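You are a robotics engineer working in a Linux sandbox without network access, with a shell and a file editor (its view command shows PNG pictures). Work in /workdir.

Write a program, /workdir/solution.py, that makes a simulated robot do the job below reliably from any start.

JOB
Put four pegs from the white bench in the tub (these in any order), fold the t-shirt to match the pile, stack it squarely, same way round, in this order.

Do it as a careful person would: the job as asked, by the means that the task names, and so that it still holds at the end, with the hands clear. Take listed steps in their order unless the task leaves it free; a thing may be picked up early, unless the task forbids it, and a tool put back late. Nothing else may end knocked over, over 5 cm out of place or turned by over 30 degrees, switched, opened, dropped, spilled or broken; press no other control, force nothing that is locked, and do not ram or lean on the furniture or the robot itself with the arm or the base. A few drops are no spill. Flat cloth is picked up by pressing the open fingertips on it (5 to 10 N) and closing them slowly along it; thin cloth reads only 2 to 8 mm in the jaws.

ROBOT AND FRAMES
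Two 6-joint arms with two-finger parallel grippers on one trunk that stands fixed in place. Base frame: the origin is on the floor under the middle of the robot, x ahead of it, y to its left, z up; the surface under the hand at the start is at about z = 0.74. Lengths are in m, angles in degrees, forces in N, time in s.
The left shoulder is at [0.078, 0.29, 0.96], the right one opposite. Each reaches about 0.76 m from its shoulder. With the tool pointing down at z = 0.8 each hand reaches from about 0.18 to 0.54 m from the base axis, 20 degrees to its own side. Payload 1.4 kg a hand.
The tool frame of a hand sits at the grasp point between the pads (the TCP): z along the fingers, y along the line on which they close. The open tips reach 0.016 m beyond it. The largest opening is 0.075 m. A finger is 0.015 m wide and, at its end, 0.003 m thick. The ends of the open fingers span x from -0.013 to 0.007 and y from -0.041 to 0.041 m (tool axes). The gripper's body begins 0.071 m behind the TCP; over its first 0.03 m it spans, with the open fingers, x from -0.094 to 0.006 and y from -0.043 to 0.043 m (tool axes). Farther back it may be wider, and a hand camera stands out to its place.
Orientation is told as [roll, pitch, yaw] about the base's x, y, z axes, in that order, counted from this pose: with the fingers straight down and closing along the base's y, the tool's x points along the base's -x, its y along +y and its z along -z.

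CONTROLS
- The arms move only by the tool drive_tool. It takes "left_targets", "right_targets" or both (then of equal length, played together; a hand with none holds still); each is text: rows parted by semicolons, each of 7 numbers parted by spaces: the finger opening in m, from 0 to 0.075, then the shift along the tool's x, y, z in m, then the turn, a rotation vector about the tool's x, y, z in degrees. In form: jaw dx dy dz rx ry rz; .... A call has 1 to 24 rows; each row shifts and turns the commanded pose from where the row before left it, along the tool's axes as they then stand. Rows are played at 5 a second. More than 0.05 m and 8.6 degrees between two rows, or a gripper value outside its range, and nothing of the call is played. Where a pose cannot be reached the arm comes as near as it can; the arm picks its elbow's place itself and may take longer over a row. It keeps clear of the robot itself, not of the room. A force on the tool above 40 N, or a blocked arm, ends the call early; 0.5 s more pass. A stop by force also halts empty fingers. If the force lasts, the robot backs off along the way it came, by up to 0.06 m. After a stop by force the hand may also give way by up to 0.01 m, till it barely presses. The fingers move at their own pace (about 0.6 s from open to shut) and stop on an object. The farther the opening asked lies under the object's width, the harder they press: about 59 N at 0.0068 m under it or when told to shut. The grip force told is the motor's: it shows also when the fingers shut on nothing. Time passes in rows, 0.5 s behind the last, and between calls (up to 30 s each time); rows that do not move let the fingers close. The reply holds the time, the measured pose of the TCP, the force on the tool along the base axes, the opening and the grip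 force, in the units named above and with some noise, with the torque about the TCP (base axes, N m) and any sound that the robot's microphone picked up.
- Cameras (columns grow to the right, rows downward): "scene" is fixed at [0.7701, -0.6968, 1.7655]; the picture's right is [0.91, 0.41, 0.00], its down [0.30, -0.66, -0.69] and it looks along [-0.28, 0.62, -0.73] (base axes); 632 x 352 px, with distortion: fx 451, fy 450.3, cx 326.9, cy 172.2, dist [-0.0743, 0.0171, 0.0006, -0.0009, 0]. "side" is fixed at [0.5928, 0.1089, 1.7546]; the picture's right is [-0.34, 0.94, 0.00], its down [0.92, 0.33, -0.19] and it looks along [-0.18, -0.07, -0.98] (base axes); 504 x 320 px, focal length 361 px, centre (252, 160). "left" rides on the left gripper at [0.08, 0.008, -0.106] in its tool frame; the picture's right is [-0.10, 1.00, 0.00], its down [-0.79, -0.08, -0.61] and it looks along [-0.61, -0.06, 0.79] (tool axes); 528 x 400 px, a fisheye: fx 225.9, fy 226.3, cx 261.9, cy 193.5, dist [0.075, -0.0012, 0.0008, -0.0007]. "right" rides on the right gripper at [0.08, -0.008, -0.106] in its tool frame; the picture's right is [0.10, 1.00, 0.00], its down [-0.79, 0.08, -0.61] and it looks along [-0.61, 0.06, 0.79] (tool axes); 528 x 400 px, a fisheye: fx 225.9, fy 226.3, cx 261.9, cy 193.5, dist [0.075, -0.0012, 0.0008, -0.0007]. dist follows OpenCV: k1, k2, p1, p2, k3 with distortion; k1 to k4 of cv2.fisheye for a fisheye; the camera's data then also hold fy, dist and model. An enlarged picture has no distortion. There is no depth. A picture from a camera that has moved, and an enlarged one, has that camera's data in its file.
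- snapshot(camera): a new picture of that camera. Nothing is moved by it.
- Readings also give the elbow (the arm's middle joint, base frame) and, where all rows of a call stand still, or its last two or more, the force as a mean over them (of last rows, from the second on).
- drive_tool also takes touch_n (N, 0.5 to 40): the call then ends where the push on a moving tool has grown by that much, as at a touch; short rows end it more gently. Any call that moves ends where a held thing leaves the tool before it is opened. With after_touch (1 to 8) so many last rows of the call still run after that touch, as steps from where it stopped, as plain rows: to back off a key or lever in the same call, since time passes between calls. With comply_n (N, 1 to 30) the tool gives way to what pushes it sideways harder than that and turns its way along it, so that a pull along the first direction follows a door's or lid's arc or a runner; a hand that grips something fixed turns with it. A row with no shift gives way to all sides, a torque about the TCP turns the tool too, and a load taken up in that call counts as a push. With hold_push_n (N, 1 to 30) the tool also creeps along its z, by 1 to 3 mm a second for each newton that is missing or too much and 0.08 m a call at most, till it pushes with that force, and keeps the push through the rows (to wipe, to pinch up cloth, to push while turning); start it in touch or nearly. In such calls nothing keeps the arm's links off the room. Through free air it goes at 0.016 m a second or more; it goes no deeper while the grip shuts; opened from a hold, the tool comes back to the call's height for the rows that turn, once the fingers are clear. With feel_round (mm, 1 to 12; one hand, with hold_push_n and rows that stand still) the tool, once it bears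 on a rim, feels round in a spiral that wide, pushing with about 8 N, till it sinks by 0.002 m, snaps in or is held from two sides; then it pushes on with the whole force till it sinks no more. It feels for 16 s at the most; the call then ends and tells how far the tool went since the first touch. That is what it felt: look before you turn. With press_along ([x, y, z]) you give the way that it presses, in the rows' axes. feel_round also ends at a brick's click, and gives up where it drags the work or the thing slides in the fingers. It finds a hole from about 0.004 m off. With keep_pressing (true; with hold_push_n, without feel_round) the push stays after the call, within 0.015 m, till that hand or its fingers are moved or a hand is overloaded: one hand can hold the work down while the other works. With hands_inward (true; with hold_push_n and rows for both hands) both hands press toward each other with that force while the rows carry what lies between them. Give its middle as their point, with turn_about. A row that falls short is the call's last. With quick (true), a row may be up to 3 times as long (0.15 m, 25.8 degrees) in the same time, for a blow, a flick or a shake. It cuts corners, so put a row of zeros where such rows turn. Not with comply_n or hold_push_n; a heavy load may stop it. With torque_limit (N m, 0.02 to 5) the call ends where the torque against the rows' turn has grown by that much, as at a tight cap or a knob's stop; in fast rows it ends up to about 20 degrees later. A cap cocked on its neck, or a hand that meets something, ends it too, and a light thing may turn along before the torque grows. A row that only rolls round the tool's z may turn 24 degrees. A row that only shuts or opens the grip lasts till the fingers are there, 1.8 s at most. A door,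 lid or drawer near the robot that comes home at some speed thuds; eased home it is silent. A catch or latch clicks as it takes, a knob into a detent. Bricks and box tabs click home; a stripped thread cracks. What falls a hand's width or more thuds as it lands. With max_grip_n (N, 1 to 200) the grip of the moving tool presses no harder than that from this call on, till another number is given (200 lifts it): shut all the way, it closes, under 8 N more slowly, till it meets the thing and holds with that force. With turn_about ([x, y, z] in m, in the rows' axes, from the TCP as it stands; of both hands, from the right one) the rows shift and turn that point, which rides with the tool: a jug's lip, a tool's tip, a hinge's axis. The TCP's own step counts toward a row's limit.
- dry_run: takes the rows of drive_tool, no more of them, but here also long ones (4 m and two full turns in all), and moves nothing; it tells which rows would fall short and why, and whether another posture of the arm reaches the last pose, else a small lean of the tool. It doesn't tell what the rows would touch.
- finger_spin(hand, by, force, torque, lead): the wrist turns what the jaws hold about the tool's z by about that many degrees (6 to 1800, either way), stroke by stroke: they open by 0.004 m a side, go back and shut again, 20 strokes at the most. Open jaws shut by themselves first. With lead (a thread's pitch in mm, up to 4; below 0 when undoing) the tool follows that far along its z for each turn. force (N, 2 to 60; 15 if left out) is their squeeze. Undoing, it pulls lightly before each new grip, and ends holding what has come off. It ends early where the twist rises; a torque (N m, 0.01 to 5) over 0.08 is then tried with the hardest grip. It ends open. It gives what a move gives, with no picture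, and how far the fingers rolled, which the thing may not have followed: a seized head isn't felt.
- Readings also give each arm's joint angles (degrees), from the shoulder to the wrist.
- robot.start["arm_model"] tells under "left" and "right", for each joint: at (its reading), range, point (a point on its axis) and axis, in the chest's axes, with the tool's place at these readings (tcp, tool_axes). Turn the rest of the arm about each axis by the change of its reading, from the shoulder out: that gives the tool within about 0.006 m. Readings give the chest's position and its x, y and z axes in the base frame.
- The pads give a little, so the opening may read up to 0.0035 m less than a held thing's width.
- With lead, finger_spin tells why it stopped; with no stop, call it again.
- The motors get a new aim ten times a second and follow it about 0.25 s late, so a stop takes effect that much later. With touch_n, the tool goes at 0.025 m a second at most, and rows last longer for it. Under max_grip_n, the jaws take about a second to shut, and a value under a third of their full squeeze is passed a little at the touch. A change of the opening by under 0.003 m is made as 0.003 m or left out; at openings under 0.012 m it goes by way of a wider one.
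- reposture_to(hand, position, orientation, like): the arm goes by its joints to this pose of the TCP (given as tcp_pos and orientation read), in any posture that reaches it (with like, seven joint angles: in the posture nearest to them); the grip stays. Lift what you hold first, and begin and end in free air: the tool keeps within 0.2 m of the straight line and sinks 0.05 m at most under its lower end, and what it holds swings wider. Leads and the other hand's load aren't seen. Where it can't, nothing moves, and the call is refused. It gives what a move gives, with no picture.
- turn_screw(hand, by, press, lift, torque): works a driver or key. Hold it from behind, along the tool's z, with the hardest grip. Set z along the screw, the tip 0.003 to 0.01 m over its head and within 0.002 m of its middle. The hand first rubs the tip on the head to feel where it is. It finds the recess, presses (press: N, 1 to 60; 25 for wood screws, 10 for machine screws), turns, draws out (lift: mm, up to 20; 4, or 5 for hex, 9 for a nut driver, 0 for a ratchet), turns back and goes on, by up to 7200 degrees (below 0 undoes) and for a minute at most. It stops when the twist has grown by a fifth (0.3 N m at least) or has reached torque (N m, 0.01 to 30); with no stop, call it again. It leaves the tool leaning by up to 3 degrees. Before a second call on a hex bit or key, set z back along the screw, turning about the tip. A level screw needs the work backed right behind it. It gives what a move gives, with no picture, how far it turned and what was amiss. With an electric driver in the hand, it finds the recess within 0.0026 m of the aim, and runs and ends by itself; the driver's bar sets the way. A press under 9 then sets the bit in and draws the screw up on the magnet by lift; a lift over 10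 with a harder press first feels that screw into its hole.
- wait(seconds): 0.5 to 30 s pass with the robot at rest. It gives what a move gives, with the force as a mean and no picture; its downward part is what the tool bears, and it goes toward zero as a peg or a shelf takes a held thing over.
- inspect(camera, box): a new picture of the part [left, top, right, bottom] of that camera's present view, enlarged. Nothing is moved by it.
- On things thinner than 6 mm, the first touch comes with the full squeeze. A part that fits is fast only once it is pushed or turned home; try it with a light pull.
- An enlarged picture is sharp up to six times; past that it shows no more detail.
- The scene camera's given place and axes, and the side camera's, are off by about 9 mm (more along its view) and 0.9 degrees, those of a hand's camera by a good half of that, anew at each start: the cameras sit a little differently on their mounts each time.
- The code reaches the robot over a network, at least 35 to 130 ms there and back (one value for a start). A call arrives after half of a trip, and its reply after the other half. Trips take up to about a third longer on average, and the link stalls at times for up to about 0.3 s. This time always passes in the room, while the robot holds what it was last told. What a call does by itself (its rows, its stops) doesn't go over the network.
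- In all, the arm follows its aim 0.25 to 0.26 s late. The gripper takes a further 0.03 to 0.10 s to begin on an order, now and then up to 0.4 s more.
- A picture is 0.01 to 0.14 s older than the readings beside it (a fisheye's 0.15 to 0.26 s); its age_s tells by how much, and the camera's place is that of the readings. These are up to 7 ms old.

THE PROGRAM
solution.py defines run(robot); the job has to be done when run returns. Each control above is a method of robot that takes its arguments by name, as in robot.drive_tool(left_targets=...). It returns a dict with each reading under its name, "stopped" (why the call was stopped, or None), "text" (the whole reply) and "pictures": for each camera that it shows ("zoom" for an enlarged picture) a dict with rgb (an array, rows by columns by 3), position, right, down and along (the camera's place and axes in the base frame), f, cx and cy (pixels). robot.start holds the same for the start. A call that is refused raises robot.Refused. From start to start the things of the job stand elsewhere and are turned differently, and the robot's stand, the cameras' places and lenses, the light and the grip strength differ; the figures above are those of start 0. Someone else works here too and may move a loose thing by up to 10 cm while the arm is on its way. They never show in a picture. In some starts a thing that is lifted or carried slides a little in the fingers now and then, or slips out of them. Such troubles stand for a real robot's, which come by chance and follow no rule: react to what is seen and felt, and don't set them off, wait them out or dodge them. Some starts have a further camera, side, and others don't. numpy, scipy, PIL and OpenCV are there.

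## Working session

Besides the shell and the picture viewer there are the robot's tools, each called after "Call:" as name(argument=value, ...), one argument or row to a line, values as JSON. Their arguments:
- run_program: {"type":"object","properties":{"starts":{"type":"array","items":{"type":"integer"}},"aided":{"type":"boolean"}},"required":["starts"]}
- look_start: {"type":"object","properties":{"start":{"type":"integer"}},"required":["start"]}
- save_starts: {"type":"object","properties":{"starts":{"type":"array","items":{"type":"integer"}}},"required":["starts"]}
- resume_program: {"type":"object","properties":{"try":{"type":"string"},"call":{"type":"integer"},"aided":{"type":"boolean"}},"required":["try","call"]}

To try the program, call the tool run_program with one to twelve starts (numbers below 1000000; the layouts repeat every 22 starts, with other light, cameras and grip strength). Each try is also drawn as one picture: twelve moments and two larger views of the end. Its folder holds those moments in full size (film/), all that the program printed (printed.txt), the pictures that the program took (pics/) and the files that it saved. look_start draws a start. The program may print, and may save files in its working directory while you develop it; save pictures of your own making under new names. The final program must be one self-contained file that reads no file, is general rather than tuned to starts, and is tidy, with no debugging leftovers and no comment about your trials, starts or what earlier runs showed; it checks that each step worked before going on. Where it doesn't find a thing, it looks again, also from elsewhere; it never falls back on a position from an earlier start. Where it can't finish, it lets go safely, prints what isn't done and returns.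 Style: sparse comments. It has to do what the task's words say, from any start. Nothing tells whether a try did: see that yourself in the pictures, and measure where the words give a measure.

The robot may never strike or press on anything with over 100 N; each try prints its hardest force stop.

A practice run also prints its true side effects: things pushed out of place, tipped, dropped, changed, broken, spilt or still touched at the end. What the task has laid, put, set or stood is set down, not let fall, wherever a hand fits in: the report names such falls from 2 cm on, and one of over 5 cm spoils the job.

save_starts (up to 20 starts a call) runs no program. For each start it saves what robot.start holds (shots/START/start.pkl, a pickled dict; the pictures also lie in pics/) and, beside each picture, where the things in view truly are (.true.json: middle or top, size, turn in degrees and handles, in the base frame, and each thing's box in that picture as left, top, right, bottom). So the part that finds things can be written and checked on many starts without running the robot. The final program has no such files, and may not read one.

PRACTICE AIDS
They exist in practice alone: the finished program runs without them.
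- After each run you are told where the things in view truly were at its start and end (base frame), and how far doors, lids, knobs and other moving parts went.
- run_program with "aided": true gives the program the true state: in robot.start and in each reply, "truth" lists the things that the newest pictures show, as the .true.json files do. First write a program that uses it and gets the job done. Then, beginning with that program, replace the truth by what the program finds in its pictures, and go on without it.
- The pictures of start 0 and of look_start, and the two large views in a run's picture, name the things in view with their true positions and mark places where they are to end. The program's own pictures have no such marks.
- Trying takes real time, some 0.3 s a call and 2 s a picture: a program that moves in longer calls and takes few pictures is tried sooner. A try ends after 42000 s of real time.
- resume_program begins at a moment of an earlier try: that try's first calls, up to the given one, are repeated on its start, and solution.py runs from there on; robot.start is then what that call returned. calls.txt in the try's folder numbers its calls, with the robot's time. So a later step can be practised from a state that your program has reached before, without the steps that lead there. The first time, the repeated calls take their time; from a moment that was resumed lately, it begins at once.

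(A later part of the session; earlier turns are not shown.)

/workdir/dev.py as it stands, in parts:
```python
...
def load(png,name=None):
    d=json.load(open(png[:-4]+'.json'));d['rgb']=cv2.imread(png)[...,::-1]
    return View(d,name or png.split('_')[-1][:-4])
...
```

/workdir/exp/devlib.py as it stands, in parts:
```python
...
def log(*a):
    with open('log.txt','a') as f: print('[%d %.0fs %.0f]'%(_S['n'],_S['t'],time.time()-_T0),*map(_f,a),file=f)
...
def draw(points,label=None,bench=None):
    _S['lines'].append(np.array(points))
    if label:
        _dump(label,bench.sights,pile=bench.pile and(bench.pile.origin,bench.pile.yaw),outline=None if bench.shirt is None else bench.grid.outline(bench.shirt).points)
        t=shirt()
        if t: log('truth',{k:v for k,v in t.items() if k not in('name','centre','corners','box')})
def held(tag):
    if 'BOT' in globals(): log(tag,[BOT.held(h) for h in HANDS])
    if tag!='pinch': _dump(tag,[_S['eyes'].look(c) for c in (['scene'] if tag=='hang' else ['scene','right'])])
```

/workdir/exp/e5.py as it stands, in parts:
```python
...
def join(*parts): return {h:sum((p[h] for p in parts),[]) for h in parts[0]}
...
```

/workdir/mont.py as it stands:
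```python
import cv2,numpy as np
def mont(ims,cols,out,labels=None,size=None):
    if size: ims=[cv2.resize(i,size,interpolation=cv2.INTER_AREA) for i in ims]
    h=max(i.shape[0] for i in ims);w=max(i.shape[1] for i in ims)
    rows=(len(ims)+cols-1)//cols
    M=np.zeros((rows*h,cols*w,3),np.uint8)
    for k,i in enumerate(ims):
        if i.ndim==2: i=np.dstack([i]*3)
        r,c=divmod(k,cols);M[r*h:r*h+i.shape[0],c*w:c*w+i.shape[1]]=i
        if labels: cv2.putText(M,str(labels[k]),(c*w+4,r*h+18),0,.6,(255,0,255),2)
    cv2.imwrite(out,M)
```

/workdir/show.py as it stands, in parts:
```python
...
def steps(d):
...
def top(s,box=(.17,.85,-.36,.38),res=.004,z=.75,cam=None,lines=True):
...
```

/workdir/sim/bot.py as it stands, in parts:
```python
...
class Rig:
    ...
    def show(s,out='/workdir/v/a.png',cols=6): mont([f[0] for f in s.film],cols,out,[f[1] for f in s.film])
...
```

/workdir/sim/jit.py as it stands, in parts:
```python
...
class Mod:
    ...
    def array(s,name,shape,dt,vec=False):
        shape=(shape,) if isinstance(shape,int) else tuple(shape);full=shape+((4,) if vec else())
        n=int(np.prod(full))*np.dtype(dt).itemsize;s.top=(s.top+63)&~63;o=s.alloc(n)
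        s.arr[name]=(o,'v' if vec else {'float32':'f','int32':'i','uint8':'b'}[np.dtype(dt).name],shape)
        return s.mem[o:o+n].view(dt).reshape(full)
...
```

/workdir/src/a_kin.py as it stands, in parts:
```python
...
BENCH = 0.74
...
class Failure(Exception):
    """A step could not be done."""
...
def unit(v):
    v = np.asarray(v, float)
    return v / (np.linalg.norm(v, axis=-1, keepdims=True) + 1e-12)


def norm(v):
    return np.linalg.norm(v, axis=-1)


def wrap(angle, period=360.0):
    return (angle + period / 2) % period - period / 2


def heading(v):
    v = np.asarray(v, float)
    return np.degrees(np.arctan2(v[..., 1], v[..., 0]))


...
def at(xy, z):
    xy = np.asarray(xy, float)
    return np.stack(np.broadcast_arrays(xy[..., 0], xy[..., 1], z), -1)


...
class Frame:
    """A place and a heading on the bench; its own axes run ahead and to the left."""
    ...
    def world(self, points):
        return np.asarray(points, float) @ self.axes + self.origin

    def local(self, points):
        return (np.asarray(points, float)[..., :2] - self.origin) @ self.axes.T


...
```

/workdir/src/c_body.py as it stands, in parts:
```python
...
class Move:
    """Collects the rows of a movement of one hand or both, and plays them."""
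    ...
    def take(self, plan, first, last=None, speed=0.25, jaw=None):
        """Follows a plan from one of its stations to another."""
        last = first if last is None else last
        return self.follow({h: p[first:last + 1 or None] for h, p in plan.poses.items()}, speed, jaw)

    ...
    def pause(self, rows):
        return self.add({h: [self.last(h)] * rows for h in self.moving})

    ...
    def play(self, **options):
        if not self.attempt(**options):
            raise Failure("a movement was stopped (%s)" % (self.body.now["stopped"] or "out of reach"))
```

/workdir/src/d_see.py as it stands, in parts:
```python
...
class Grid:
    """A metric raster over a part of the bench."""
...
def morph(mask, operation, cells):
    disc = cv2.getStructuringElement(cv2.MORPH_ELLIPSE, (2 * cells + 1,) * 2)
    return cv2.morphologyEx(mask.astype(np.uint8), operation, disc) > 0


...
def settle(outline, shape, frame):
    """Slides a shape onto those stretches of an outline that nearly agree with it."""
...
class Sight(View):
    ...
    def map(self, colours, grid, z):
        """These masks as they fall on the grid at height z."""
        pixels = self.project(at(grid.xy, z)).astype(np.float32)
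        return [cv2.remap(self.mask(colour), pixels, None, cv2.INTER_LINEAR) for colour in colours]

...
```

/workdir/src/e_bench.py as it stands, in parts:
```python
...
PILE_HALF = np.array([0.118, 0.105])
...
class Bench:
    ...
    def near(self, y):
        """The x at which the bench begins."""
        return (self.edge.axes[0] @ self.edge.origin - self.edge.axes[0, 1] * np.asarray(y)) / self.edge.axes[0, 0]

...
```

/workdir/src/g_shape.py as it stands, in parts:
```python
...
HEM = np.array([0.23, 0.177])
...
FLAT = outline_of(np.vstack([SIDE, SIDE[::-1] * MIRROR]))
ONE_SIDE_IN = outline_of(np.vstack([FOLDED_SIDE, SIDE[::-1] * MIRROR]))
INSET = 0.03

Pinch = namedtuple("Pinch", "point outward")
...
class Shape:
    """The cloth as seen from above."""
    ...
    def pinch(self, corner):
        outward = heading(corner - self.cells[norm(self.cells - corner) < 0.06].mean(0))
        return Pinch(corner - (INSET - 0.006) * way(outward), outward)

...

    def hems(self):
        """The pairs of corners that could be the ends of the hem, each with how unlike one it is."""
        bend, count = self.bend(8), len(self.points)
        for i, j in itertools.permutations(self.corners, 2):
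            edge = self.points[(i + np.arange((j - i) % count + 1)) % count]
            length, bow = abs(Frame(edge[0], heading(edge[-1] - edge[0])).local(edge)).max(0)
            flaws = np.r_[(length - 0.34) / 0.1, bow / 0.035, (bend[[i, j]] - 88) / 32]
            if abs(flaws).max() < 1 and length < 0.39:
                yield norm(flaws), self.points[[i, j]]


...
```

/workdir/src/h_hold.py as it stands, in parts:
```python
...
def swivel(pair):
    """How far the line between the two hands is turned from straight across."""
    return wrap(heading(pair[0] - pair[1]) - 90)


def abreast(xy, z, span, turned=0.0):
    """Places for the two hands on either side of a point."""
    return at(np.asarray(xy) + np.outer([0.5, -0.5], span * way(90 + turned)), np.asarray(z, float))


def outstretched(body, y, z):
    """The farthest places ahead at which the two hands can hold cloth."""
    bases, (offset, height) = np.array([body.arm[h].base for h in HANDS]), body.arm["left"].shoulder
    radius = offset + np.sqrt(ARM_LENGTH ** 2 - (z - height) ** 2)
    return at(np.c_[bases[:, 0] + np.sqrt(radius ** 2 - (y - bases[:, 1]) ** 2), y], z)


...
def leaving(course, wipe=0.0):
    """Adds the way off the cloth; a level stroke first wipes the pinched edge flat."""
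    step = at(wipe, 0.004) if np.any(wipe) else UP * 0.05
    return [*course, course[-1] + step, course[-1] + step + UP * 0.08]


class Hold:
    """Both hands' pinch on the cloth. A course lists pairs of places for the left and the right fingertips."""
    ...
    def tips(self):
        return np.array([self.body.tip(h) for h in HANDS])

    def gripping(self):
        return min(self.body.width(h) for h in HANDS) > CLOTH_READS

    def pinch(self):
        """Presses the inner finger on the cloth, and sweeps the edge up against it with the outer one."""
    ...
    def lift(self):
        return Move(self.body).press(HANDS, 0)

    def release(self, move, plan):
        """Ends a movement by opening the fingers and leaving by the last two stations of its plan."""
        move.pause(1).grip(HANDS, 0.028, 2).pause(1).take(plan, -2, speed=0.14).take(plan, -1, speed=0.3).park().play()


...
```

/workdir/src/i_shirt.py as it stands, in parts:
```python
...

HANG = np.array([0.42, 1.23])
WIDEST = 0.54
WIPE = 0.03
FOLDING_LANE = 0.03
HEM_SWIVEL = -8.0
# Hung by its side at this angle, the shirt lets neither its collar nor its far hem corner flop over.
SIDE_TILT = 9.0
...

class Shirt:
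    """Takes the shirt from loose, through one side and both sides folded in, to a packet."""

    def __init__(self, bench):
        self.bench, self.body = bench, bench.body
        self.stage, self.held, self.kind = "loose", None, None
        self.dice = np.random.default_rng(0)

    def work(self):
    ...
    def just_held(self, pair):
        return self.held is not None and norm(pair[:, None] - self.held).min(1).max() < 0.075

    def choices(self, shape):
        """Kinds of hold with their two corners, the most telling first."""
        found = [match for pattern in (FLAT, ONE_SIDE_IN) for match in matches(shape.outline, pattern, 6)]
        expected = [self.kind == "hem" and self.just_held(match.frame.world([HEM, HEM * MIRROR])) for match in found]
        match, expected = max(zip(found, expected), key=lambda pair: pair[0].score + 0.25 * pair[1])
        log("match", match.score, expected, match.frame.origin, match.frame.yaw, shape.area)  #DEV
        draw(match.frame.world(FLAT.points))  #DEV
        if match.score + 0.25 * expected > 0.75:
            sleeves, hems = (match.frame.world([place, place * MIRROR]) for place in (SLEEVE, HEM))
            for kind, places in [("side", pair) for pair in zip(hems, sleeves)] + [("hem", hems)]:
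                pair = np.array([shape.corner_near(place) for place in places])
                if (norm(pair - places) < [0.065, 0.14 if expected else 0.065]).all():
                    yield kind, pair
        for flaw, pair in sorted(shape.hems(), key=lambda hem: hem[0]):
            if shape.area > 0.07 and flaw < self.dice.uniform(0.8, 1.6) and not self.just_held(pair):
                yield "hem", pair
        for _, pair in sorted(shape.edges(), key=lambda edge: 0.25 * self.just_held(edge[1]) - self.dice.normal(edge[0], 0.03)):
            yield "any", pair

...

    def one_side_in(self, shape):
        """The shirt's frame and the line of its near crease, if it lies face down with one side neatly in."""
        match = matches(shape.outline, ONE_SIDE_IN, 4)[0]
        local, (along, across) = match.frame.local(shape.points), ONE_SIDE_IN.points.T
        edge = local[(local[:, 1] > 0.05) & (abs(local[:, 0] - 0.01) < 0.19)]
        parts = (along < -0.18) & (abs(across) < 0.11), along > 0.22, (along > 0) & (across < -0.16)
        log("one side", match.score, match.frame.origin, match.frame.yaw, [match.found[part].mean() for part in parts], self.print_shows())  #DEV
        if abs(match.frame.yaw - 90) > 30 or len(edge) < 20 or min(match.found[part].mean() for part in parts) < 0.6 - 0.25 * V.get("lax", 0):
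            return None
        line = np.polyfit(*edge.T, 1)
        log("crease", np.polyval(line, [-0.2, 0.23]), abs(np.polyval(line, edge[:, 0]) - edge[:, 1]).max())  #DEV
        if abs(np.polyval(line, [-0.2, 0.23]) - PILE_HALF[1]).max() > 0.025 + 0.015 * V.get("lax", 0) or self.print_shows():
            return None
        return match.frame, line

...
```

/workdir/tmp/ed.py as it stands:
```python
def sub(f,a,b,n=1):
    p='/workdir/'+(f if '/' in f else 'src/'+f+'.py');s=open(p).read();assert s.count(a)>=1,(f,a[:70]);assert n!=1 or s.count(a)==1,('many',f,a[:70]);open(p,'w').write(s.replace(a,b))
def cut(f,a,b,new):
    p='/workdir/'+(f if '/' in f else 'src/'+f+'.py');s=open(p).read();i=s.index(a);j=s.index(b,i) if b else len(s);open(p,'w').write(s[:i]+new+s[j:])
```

```bash
cd /workdir; export OPENBLAS_NUM_THREADS=1; cat > tmp/ds.py <<'E'
# builds tmp/states.pkl: (name, outline, top image)
import sys,glob
__name__='x';exec(open('/workdir/show.py').read())
D=[]
for d in sorted(glob.glob('runs/014_*')+glob.glob('runs/016_*')):
    last=None
    for i,s in enumerate(steps(d)):
        if s.get('outline') is None: continue
        o=s['outline']
        if last is not None and cKDTree(last).query(o)[0].mean()<.004: continue
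        last=o;D.append((d[6:8]+'_'+d.split('start')[1]+'.%d'%i,o,top(s,(.17,.85,-.36,.38),.004,lines=False)))
pickle.dump(D,open('tmp/states.pkl','wb'));print(len(D))
E
python3 - < tmp/ds.py; cat dev.py; sed -n '/^class Sight/,$p' src/d_see.py | head -n 75
```

```text
323
import glob,pickle,json,sys,os
for _f in sorted(glob.glob('/workdir/src/[a-y]_*.py')): exec(compile(open(_f).read(),_f,'exec'))
from mont import mont
np.set_printoptions(precision=4,suppress=True,linewidth=170)
def start(s): return pickle.load(open(f'/workdir/shots/{s}/start.pkl','rb'))
def truth(s):
    T={}
    for f in glob.glob(f'/workdir/shots/{s}/pics/*.true.json'):
        for t in json.load(open(f))['things']:
            t.pop('box',None); T[json.dumps(t)]=t
    return list(T.values())
def load(png,name=None):
    d=json.load(open(png[:-4]+'.json'));d['rgb']=cv2.imread(png)[...,::-1]
    return View(d,name or png.split('_')[-1][:-4])
def ortho(v,x0=-.1,x1=1.1,y0=-1,y1=.7,res=.004,z=.74):
    X,Y=np.meshgrid(np.arange(x1,x0,-res),np.arange(y1,y0,-res),indexing='ij')
    p=v.project(np.dstack([X,Y,X*0+z])).astype(np.float32)
    return cv2.remap(v.rgb,p[...,0],p[...,1],cv2.INTER_LINEAR)[...,::-1].copy()
class Sight(View):
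    """A picture together with the arms' posture, sorted into colours."""

    def __init__(self, picture, name, body):
        super().__init__(picture, name)
        self.joints, self.jaws = {h: body.joints(h) for h in HANDS}, {h: body.width(h) for h in HANDS}
        pos, axes = body.reading(name) if name in HANDS else (np.zeros(3), np.eye(3))
        self.mount = axes.T @ (self.pos - pos), axes.T @ self.axes
        self.seat = name, name in HANDS and abs(self.joints[name] - PARK).max() < 4
        self.masks = {}
        patch = self.project(at(Grid((0.3, -0.65), (0.8, 0.4), 0.02).xy, BENCH))
        patch = self.rgb[tuple(patch[self.inside(patch)].astype(int).T[::-1])]
        patch = patch if len(patch) > 20 else self.rgb[::8, ::8].reshape(-1, 3)
        white = np.median(patch[patch.min(1) >= np.percentile(patch.min(1), 80)], 0)
        self.colour = np.moveaxis(self.rgb / np.float32(np.maximum(white, 1)), -1, 0)
        self.masks["clear"] = self.unhidden(body)

    def unhidden(self, body):
        """Where neither an arm nor the trunk is in the way."""
        clear = np.ones(self.rgb.shape[:2], np.float32)
        ring = way(np.arange(0, 360, 30))
        edge = outline_of(corners_of(TRUNK_HALF)).points
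        shapes = [np.vstack([at(edge, TRUNK_TOP), at(edge, TRUNK_TOP - 0.04)])]
        for hand in HANDS:
            balls = body.arm[hand].balls(self.joints[hand], self.jaws[hand])
            if hand == self.name:
                pos, axes = body.reading(hand)
                side = np.array([[0.005, 0.022], [0.034, -0.05], [0.022, -0.1], [0, -0.15]]) + [self.jaws[hand] / 2, 0]
                edge = outline_of(np.vstack([side, side[::-1] * [-1, 1]])).points
                shapes.append(pos + 0.006 * axes[:, 0] + edge @ axes[:, 1:].T)
                balls = balls[:9]
            for ball in balls:
                ray = unit(ball[:3] - self.pos)
                across = unit(np.cross(ray, [0.6, 0.8, 0.01]))
                shapes.append(ball[:3] + (ball[3] + 0.015) * ring @ [across, np.cross(ray, across)])
        for pixels in map(self.project, shapes):
            pixels = pixels[pixels[:, 0] > -9e3]
            if len(pixels) > 2:
                cv2.fillConvexPoly(clear, cv2.convexHull(np.int32(pixels)), 0)
        return clear

    def mask(self, colour):
        if colour not in self.masks:
            if colour == "garment":
                mask = filled(morph(self.mask("cloth"), cv2.MORPH_CLOSE, 1))
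            elif colour == "tub":
                mask = filled(morph(self.mask("yellow"), cv2.MORPH_CLOSE, 2), convex=True)
            elif colour == "print":
                mask = self.mask("ochre") * filled(morph(self.mask("cloth"), cv2.MORPH_CLOSE, 2), convex=True)
            elif colour == "peg":
                mask = self.mask("red") > self.mask("tub")
            else:
                mask = COLOURS[colour](*self.colour)
            self.masks[colour] = mask.astype(np.float32)
        return self.masks[colour]

    def map(self, colours, grid, z):
        """These masks as they fall on the grid at height z."""
        pixels = self.project(at(grid.xy, z)).astype(np.float32)
        return [cv2.remap(self.mask(colour), pixels, None, cv2.INTER_LINEAR) for colour in colours]

    def marks(self, kinds=tuple(MARK_HEIGHT)):
        """The pegs, the tub and the yellow of a shirt's print, where they are wholly in view."""
        found = []
        for kind in kinds:
            mask = morph(self.mask(kind), cv2.MORPH_CLOSE, 2).astype(np.uint8)
            for ring in cv2.findContours(mask, cv2.RETR_EXTERNAL, cv2.CHAIN_APPROX_NONE)[0]:
                ring = ring[:, 0]
                if len(ring) < 14 or not self.inside(ring, 2).all() or not self.mask("clear")[tuple(ring.T[::-1])].all():
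                    continue
                hull = self.ground(cv2.convexHull(ring)[:, 0], MARK_HEIGHT[kind])
                box, (length, width) = box_of(hull)
                fits = {"peg": 0.05 < length < 0.115 and 0.007 < width < 0.048,
                        "tub": 0.11 < length < 0.22 and 0.085 < width < 0.19,
                        "print": 0.09 < length < 0.18 and 0.018 < width < 0.06}[kind]
```

```bash
cd /workdir; cat src/e_bench.py
```

```text
# ---------------------------------------------------------------- what lies on the bench

PEG_HALF = np.array([0.039, 0.009])
TUB_HALF = np.array([0.065, 0.055])
TUB_RIM = BENCH + 0.05
PILE_HALF = np.array([0.118, 0.105])
PILE_TOP = BENCH + 0.041
PRINT_PLACE = -0.04


def distance_to(points, frame, half):
    return norm(np.maximum(abs(frame.local(points)) - half, 0))


class Bench:
    """Where the pegs, the tub, the pile and the shirt were seen last."""

    def __init__(self, body):
        self.body = body
        self.eyes = Eyes(body)
        self.grid = Grid((0.08, -0.86), (0.9, 0.68), 0.003)
        self.edge = Frame((0.16, 0), 0)
        self.sights, self.pegs = [], []
        self.tub = self.pile = self.pile_goal = self.shirt = None
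        self.pile_top, self.pile_fit = PILE_TOP, 0.0

    def survey(self):
        """Parks the arms and looks at the whole bench with every camera."""
        self.body.park()
        self.sights = self.eyes.overview()
        self.find_things()

    def get_bearings(self):
        """The first survey, with a round of closer looks that calibrates the cameras and the arms."""
        self.survey()
        marks = at([thing.origin for thing in self.find_pegs() + [self.tub] if thing] or [(0.5, 0)], BENCH)
        closer = []
        for sight in self.sights[-2:]:
            for joints in self.eyes.viewpoints(sight, marks, 6):
                Move(self.body).swing({sight.name: joints, OTHER[sight.name]: PARK}).pause(4).play()
                closer.append(self.eyes.look(sight.name))
        self.survey()
        self.eyes.calibrate(self.sights + closer)
        log("bias", [self.body.arm[h].bias for h in HANDS])  #DEV
        self.find_edge()
        self.find_things()

    def look_closer(self, hand, xy, yaw=None, height=0.27):
        """A picture by one hand from above a place, or from as near to it as the arm gets."""
        arm = self.body.arm[hand]
        xy = arm.base + unit(xy - arm.base) * np.clip(norm(xy - arm.base) + 0.03, 0.3, 0.62)
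        plan = self.body.plan({hand: [Station(at(xy, BENCH + height), arm.bearing(xy) if yaw is None else yaw, SUPPLE)]})
        if not plan:
            raise Failure("the hand cannot get there to look")
        Move(self.body).begin(plan, 0.02).pause(3).play()
        return self.eyes.look(hand)

    def search(self):
        """Looks over the bench from other places too."""
        self.survey()
        for hand in HANDS:
            for x, y in ((0.3, 0.05), (0.6, 0.1), (0.55, 0.36), (0.32, 0.36)):
                with contextlib.suppress(Failure):
                    self.sights.append(self.look_closer(hand, np.array([x, y if hand == "left" else -1.5 * y])))
        self.find_things()

    def near(self, y):
        """The x at which the bench begins."""
        return (self.edge.axes[0] @ self.edge.origin - self.edge.axes[0, 1] * np.asarray(y)) / self.edge.axes[0, 0]

    def find_edge(self):
        floor, white = (footprint(self.sights, colour, self.grid, [BENCH]) > 0.5 for colour in ("floor", "white"))
        points = self.grid.xy[1:-4][floor[:-5] & ~floor[1:-4] & morph(white, cv2.MORPH_OPEN, 5)[5:]]
        points = points[(points[:, 1] > -0.65) & (points[:, 1] < 0.4) & (points[:, 0] < 0.6)]
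        best = 50
        for yaw in np.arange(-60, 60.1, 1):
            depth = np.sort(points @ way(yaw))
            support = np.searchsorted(depth, depth + 0.01) - np.arange(len(depth))
            if len(depth) and support.max() > best:
                best, self.edge = support.max(), Frame(way(yaw) * (depth[support.argmax()] + 0.007), yaw)
        log("edge", self.edge.origin, self.edge.yaw, best)  #DEV

    def find_things(self):
        grid, room = self.grid, self.body.room
        self.find_pile()
        self.shirt = self.find_shirt(self.sights)
        self.tub = self.tub and self.find_tub(Grid(self.tub.origin - 0.12, self.tub.origin + 0.12, 0.003)) or self.find_tub(grid)
        for name in ("tub", "pile", "shirt"):
            room.boxes.pop(name, None)
        if self.tub:
            room.boxes["tub"] = self.tub, TUB_HALF, BENCH, TUB_RIM
            room.wall = max(room.wall, self.tub.origin[1] + 0.075)
        if self.pile:
            room.boxes["pile"] = self.pile, PILE_HALF, BENCH, self.pile_top
        log("seen", [(n, f.origin, round(f.yaw)) for n, f in [("tub", self.tub), ("pile", self.pile)] if f], self.pile_fit)  #DEV

    def find_shirt(self, sights):
        cloth = morph(footprint(sights, "garment", self.grid, [BENCH + 0.009]) > 0.55, cv2.MORPH_OPEN, 1)
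        loose = cloth & ~self.grid.within(self.pile, PILE_HALF + 0.025) if self.pile else cloth
        return next(map(filled, self.grid.blobs(loose, 0.008)), None)

    def find_pegs(self):
        grid = self.grid
        red = morph(footprint(self.sights, "peg", grid, [BENCH + 0.009]) > 0.4, cv2.MORPH_CLOSE, 1)
        red &= self.edge.local(grid.xy)[..., 0] > -0.03
        if self.tub:
            red &= ~grid.within(self.tub, TUB_HALF - 0.004)
        self.pegs = [self.peg_in(blob) for blob in grid.blobs(red, 0.0005)]
        self.body.room.wall = max([self.body.room.wall] + [peg.origin[1] + 0.075 for peg in self.pegs])
        log("pegs", [(f.origin, round(f.yaw)) for f in self.pegs])  #DEV
        return self.pegs

    def peg_in(self, blob):
        box, (length, width) = box_of(self.grid.xy[blob])
        if length < 0.1 and width < 0.033:
            return box
        return matches(self.grid.outline(blob), outline_of(corners_of(PEG_HALF)), 3)[0].frame

    def find_tub(self, grid):
        yellow = footprint(self.sights, "tub", grid, [TUB_RIM - 0.025, TUB_RIM]) > 0.55
        for blob in grid.blobs(morph(yellow & (self.edge.local(grid.xy)[..., 0] > -0.03), cv2.MORPH_CLOSE, 3), 0.005):
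            box, size = box_of(grid.xy[blob])
            if abs(size - 2 * TUB_HALF).max() < 0.025 and blob.sum() == blob[1:-1, 1:-1].sum():
                return box
        return None

    def fit_pile(self, guess):
        """Moves the pattern of a folded shirt (cloth, print, bare bench around) to where the pictures suit it best."""
        grid = Grid(guess.origin - 0.25, guess.origin + 0.25, 0.005)
        cloth = 2 * footprint(self.sights, "cloth", grid, [self.pile_top - 0.012], 0.5) - 1
        points = Grid((-0.15, -0.135), (0.151, 0.136), 0.015).xy.reshape(-1, 2)
        beyond, printed = (abs(points) - PILE_HALF).max(1), (abs(points - [PRINT_PLACE, 0]) < [0.058, 0.07]).all(1)
        pattern = np.where(printed, -0.5, np.clip(-beyond / 0.008, -1, 1))
        nudges, frame = np.array(list(itertools.product((0, -1, 1), repeat=3))), guess
        for size in (0.02, 0.014, 0.01, 0.007, 0.004, 0.002):
            frames = [Frame(frame.origin + size * nudge[:2], frame.yaw + 400 * size * nudge[2]) for nudge in nudges]
            blurred = cv2.GaussianBlur(cloth, (0, 0), 1 + 100 * size)
            frame = frames[np.argmax(grid.sample(blurred, [f.world(points) for f in frames]) @ pattern)]
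        return grid.sample(cloth, frame.world(points)) @ pattern / abs(pattern).sum(), frame

    def find_pile(self):
        """Follows the pile from where it was, or finds it by its print; its frame points from the fold to the collar."""
        fits = [self.fit_pile(guess) for guess in (self.pile, self.pile_goal) if guess]
        self.pile_goal = None
        if all(fit < 0.7 for fit, _ in fits):
            prints = []
            for mark in (mark for sight in self.sights for mark in sight.marks(["print"])):
                if all(norm(mark.frame.origin - other.origin) > 0.05 for other in prints):
                    prints.append(mark.frame)
            guesses = [Frame(f.origin - PRINT_PLACE * way(f.yaw + side), f.yaw + side) for f in prints for side in (90, -90)]
            fits += [self.fit_pile(guess) for guess in guesses
                     if not self.pile or abs(wrap(guess.yaw - self.pile.yaw)) < 60]
        self.pile_fit, frame = max(fits, key=lambda fit: fit[0], default=(0, None))
        if self.pile_fit > 0.5:
            self.pile = frame

    def free_spot(self, wish, radius, pegs, weights=(1, 1)):
        """The clear place within the left arm's easy reach that is nearest to the wish."""
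        spots = Grid((0.3, -0.05), (0.56, 0.381), 0.01).xy.reshape(-1, 2)
        gaps = [self.edge.local(spots)[:, 0]] + [distance_to(spots, peg, PEG_HALF) for peg in pegs]
        if self.shirt is not None:
            gaps.append(cKDTree(self.grid.xy[self.shirt][::7]).query(spots)[0])
        if "tub" in self.body.room.boxes:
            gaps.append(distance_to(spots, self.tub, TUB_HALF))
        return spots[np.argmin(norm((spots - wish) * weights) + 50 * np.maximum(radius - np.min(gaps, 0), 0))]

    def tub_has_moved(self, hand):
        """Whether the hand's camera shows bare bench where the tub was seen."""
        grid = Grid(self.tub.origin - 0.1, self.tub.origin + 0.1, 0.004)
        white, clear, tub = self.eyes.look(hand).map(("white", "clear", "tub"), grid, TUB_RIM - 0.015)
        log("tub moved?", (white * clear * (1 - tub))[grid.within(self.tub, TUB_HALF - 0.008)].mean())  #DEV
        return (white * clear * (1 - tub))[grid.within(self.tub, TUB_HALF - 0.008)].mean() > 0.12
```

```bash
cd /workdir; export OPENBLAS_NUM_THREADS=1; cat > tmp/s1.py <<'E'
exec(open('/workdir/dev.py').read())
V={}
G=Grid((0.08,-0.86),(0.9,0.68),0.003)
def shape_of(o):
    m=np.zeros(G.xy.shape[:2],np.uint8);cv2.fillPoly(m,[np.int32(np.round((o-G.low)/G.step*16))[:,::-1]],1,shift=4);return Shape(G,morph(m,cv2.MORPH_OPEN,1))
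def sides(self):
    bend,count=self.bend(7),len(self.points)
    for i,sense in itertools.product(self.corners,(1,-1)):
        seam=self.points[(i+sense*np.arange(2,19))%count]
        frame=Frame(seam.mean(0),heading(seam[:8].mean(0)-seam[-8:].mean(0)))
        bow=abs(frame.local(seam)[:,1]).max()
        if bow>.012 or abs(bend[i]-88)>30: continue
        frame=Frame(frame.world([frame.local(self.points[i])[0]-HEM[0],-sense*HEM[1]]),frame.yaw)
        along,across=(frame.local(self.cells)*[1,sense]).T
        out=across>HEM[1]+.025
        sleeve=(out&(along<.02)&(along>-.22)).mean()*self.area; stray=out.mean()*self.area-sleeve
        line=along[abs(across-.11)<.006]
        if len(line)==0: continue
        if sleeve>.0015 and stray<.001 and .31<np.ptp(line)<.48:
            yield sense,frame.world([[line.max(),.11*sense],[line.min(),.11*sense]]),sleeve,np.ptp(line)
if __name__=='__main__':
  D=pickle.load(open('tmp/states.pkl','rb'));A=[[],[]];L=[[],[]]
  for n,o,im in D:
    s=shape_of(o);F=list(sides(s));im=im.copy();px=lambda p:np.int32((np.array([.85,.38])-np.array(p)[:,:2])[:,::-1]/.004)
    for f in F: cv2.arrowedLine(im,*map(tuple,px(f[1]).tolist()),(0,255,255) if f[0]>0 else(0,0,255),2)
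    if F or s.area>.085: A[not F].append(cv2.resize(im,None,fx=.6,fy=.6,interpolation=cv2.INTER_AREA));L[not F].append(' '.join('%d'%(f[3]*100) for f in F))
  print(len(A[0]),len(A[1]));mont(A[0],16,'v/a.png',L[0]);mont(A[1],16,'v/b.png',L[1])
E
python3 - < tmp/s1.py
```

```text
108 129
```

View /workdir/v/a.png

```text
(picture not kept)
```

View /workdir/v/b.png

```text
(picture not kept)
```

```bash
cd /workdir/tmp; cat ed.py; cat > p20.py <<'E'
from ed import *
sub('g_shape','''INSET = 0.03
''','''INSET = 0.024
CREASE = PILE_HALF[1] + 0.008
CREASE_LENGTH = 0.435
''')
sub('g_shape','(INSET - 0.006)','INSET')
sub('g_shape','''    def hems(self):''','''    def sides(self):
        """The shirt's frame and the side of it, wherever a side seam seems to run from a hem corner to a sleeve."""
        bend, count = self.bend(7), len(self.points)
        for i, side in itertools.product(self.corners, (-1, 1)):
            onward = (i + side * np.arange(34)) % count
            seam = self.points[onward[2:17]]
            frame = Frame(seam.mean(0), heading(seam[:7].mean(0) - seam[-7:].mean(0)))
            if abs(frame.local(seam)[:, 1]).max() > 0.014 or abs(bend[i] - 88) > 36:
                continue
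            frame = Frame(frame.world([frame.local(self.points[i])[0] - HEM[0], -side * HEM[1]]), frame.yaw)
            along, across = (frame.local(self.cells) * [1, side]).T
            beyond = across > HEM[1] + 0.025
            sleeve, stray = ((beyond & part).mean() * self.area for part in (along < 0.06, along >= 0.06))
            sleeved = 0.0012 < sleeve < 0.018 and stray < 0.001 and bend[onward[16:]].min() < -25
            yield frame, side, sleeved

    def crease(self, frame, side):
        """Where the line on which this side is folded in meets the hem and the shoulder."""
        match = settle(self.outline, FLAT, frame)
        frame = match.frame if match.found[FLAT.points[:, 1] * side > 0.04].mean() > 0.7 else frame
        along, across = frame.local(self.cells).T
        along = np.r_[along[abs(across * side - V.get("crease", CREASE)) < 0.005], 0]
        return frame.world(np.c_[[along.max(), along.min()], [side * V.get("crease", CREASE)] * 2])

    def hems(self):''')
cut('i_shirt','# Hung by its side','class Shirt:','''

''')
cut('i_shirt','    def choices(self','    def one_side_in(','''    def shoulder_beside(self, shape, frame):
        """The place within the right hand's easy reach that is nearest to the collar on its side."""
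        points = shape.points[norm(shape.points - self.body.arm["right"].base) < 0.675]
        return points[np.argmin(norm(points - frame.world([-0.215, 0.09])))]

    def choices(self, shape):
        """Kinds of hold with two places on the outline, the most telling first."""
        mirrored = []
        for frame, side, sleeved in shape.sides():
            pair = shape.crease(frame, side)
            laid = self.just_held(frame.world([HEM * [1, side]]))
            log("side", side, sleeved, laid, pair.tolist(), norm(pair[0] - pair[1]))  #DEV
            if not 0.3 < norm(pair[0] - pair[1]) < 0.48:
                continue
            if laid and self.kind == "hem" and side > 0 and abs(wrap(frame.yaw - 180)) < 40:
                yield "under", np.array([pair[0], self.shoulder_beside(shape, frame)])
            elif sleeved and not laid:
                yield "under" if side > 0 else "over", pair
                mirrored.append(("under", pair[::-1]))
        hems = sorted(shape.hems(), key=lambda hem: hem[0])
        pairs = [("hem", pair) for flaw, pair in hems
                 if shape.area > 0.07 and flaw < self.dice.uniform(1, 1.6) and not self.just_held(pair)]
        edges = sorted(shape.edges(), key=lambda edge: 0.25 * self.just_held(edge[1]) - self.dice.normal(edge[0], 0.03))
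        for kind, pair in pairs + mirrored * (self.kind != "under") + [("any", pair) for _, pair in edges]:
            for order in sorted((1, -1), key=lambda order: abs(swivel(pair[::order]))):
                yield kind, pair[::order]

    def spread(self, shape):
        """Takes the shirt at two places, lets it hang from them and lays it out.

        Held on the line of a side fold, that side hangs down double and lands folded, over the shirt or under it."""
        for kind, pair in self.choices(shape):
            creased = kind in ("over", "under")
            exact = creased and abs(norm(pair[0] - pair[1]) - CREASE_LENGTH) < 0.025
            lane = FOLDING_LANE if creased else self.lane()
            pinches = [Pinch(a - INSET * unit(a - b), heading(a - b)) if creased else shape.pinch(a) for a, b in (pair, pair[::-1])]
            points = np.array([pinch.point for pinch in pinches])
            if abs(swivel(points)) > 125 or (self.bench.edge.local(points)[:, 0] < 0.012).any():
                continue
            span = min(norm(points[0] - points[1]) + 0.004, WIDEST)
            hold = Hold(self.body, pinches, [at(points, BENCH + 0.1),
                                             abreast((points.mean(0) + [HANG[0], lane]) / 2, 1.02, span, swivel(points) / 2),
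                                             abreast([HANG[0], lane], 1.15 if exact else HANG[1], span)])
            log("choice", kind, exact, points.tolist(), hold.plan and hold.plan.cost)  #DEV
            if hold.plan:
                draw(points, kind, self.bench)  #DEV
                hold.pinch()
                self.held, self.kind = None, kind
                hold.lift().take(hold.plan, 0, speed=0.25).take(hold.plan, 1, 2, speed=0.4).play()
                held("hang")  #DEV
                span = span if exact else self.stretch(hold, span, lane)
                self.lay_out(hold, span, lane, kind)
                self.stage = "one side" if kind == "over" else "loose"
                return
        raise Failure("no two corners of the shirt are within reach")

    def stretch(self, hold, span, lane):
        """Parts the hands until they lag behind, which shows that the cloth is taut; tells that span."""
        while True:
            reached = norm(np.subtract(*hold.tips()))
            log("stretch", span, reached)  #DEV
            if span - reached > 0.016 or span >= WIDEST or not hold.gripping():
                return reached - 0.3 * max(span - reached, 0)
            span += np.interp(span - reached, [0.004, 0.012], [0.06, 0.03])
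            Move(self.body).take(hold.onward([abreast([HANG[0], lane], HANG[1], span)]), 0).play()

    def lay_out(self, hold, span, lane, kind):
        """Lets the shirt hang still at arm's length, and lays it down while drawing back."""
        height, slope, turned = 1.26, (0.09, 0.04), 0
        if kind == "hem":
            height, slope, turned = 1.22, (0.11, 0.035), HEM_SWIVEL
        elif kind != "any" or span > 0.42:
            height, slope = 1.15, V.get("slope", (0.25, 0.18))
        farthest = outstretched(self.body, abreast([0, lane], 0, span, turned)[:, 1], height)
        frame = Frame((0, lane), turned)
        frame = Frame((frame.local(farthest)[:, 0].min() / frame.axes[0, 0], lane), turned)
        end = max(self.bench.near(lane + np.array([-0.23, 0.23])).max() + 0.04, 0.305) - span / 2 * frame.axes[0, 1]
        end = (end - frame.origin[0]) / frame.axes[0, 0]
        course = [abreast(frame.world([x, 0]), z, span, turned)
                  for x, z in ((0, height), (-slope[0], height - slope[1]), (end + 0.06, BENCH + 0.07), (end, BENCH + 0.02))]
        plan = hold.onward(leaving(course, V.get("wipe", WIPE) * (kind == "over") * unit(course[-1] - course[-1][::-1])[:, :2]))
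        self.held = course[-1][:, :2]
        move = Move(self.body).take(plan, 0, speed=0.45).pause(V.get("pause", 3))
        hold.release(move.take(plan, 1, 2, speed=V.get("speed", 0.4)).take(plan, 3, speed=0.2), plan)

''')
sub('i_shirt','HANG = np.array([0.42, 1.23])','HANG = np.array([0.47, 1.23])')
E
python3 p20.py; cd ..; ./build.sh exp/devlib.py exp/which.py exp/e8.py; cat sim/world.py | cut -c1-220; export OPENBLAS_NUM_THREADS=1; cd sim; time python3 go.py 1:0 4:1 15:2 21:3 pegs=False "V=[dict(steps=6,kw=dict(flat=(.52,.03,-8,-1))),dict(steps=6,kw=dict(flat=(.47,.03,-90,1))),dict(steps=6,kw=dict(flat=(.47,.03,90,1))),dict(steps=6,kw=dict(flat=(.47,.03,-80,-1)))]"; cd ..; python3 show.py tmp/w/1_0 tmp/w/4_1 tmp/w/15_2 tmp/w/21_3 cols=7 res=.003
```

```text
def sub(f,a,b,n=1):
    p='/workdir/'+(f if '/' in f else 'src/'+f+'.py');s=open(p).read();assert s.count(a)>=1,(f,a[:70]);assert n!=1 or s.count(a)==1,('many',f,a[:70]);open(p,'w').write(s.replace(a,b))
def cut(f,a,b,new):
    p='/workdir/'+(f if '/' in f else 'src/'+f+'.py');s=open(p).read();i=s.index(a);j=s.index(b,i) if b else len(s);open(p,'w').write(s[:i]+new+s[j:])
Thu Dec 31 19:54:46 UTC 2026
# stand-in worlds for the 22 layouts
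from bot import *
def truth(s):
    T={}
    for f in glob.glob(f'/workdir/shots/{s}/pics/*.true.json'):
        for t in json.load(open(f))['things']: t.pop('box',None);T[json.dumps(t)]=t
    return list(T.values())
NEAR={0:.27,1:.23,2:.2,4:.25,5:.14,6:.26,7:.16,8:.25,9:.22,10:.27,11:.14,12:.29,13:.12,14:.2,15:.27,16:.22,17:.26,18:.14,19:.21,20:.2,21:.16,3:.2}
PILE={16:(.416,-.532),11:(.468,-.615),14:(.479,-.642),17:(.461,-.575),18:(.396,-.473),12:(.55,-.46),0:(.6,-.6)}
def world(sid,seed=0,pegs=True,flat=None,**kw):
    T=truth(sid);rng=np.random.default_rng(seed+sid);L=sid%22
    b=Bot(sid,near=NEAR[L],pile=(PILE.get(L,(.48,-.56)),rng.uniform(-18,18)),seed=seed,left=.65 if L in(21,6,1,12,16) else .47,**kw)
    b.tub=[Frame(t['top'],t['yaw']) for t in T if t['name']=='peg tub'][0]
    if pegs: b.pegs=[Frame(t['centre'],t['yaw']) for t in T if t['name']=='peg']
    else: b.tub=Frame((.48,.39),0)
    b.setboxes();c=[t['centre'] for t in T if t['name']=='teal t-shirt'][0]
    H=np.load('/workdir/sim/heaps.npy');X=H[rng.integers(len(H))].astype(float);X[:,:2]=Frame(c,rng.uniform(0,360)).world(X[:,:2]-X[:,:2].mean(0));b.c.place(X);b.awake=.2
    if flat: b.c.flat(flat[:2],*flat[2:])
    return b
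def heap(seed):
    r=Rig(near=.1,pile=((.5,-2),0),seed=seed);g=r.rng;r.c.flat((.55,0),g.uniform(0,360),g.choice([-1,1]));h='left';r.depth=2
    for k in range(12):
        p=r.c.X[g.integers(r.c.N),:2].astype(float);G=lambda p,z,j:{h:(at(p,z),DOWNWARD,j)}
        r.move(G(p,.9,.04),.3);r.move({},.5);r.move(G(p,.752,.04),.3);r.move({},.4);r.move(G(p,.755,0),.7);r.move(G((.55,0),1.35,0),1.2);r.move({},.8)
        r.move({h:(at((.55,0),.84),facing(g.uniform(-170,170)),0)},1.2);r.move({},.3);r.move({h:(*r.cmd[h][:2],.04)},.3);r.move(G((.55,0),1.1,.04),.8)
        if k and np.ptp(r.c.X[:,:2],axis=0).max()<.25+.01*k: break
    return r.c.X[:,:3].copy()
if __name__=='__main__':
    from multiprocessing import Pool
    H=Pool(2).map(heap,range(24));np.save('/workdir/sim/heaps.npy',H);print([(np.ptp(X,axis=0)*100).round().astype(int).tolist() for X in H])Traceback (most recent call last):
  File "/workdir/sim/go.py", line 4, in <module>
    KW={a.split('=')[0]:eval(a.split('=')[1]) for a in sys.argv[1:] if '=' in a};SRC=open('/workdir/solution.py').read()
                        ~~~~^^^^^^^^^^^^^^^^^
  File "<string>", line 1
    [dict(steps
         ^
SyntaxError: '(' was never closed

real	0m1.201s
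user	0m0.624s
sys	0m0.181s
```

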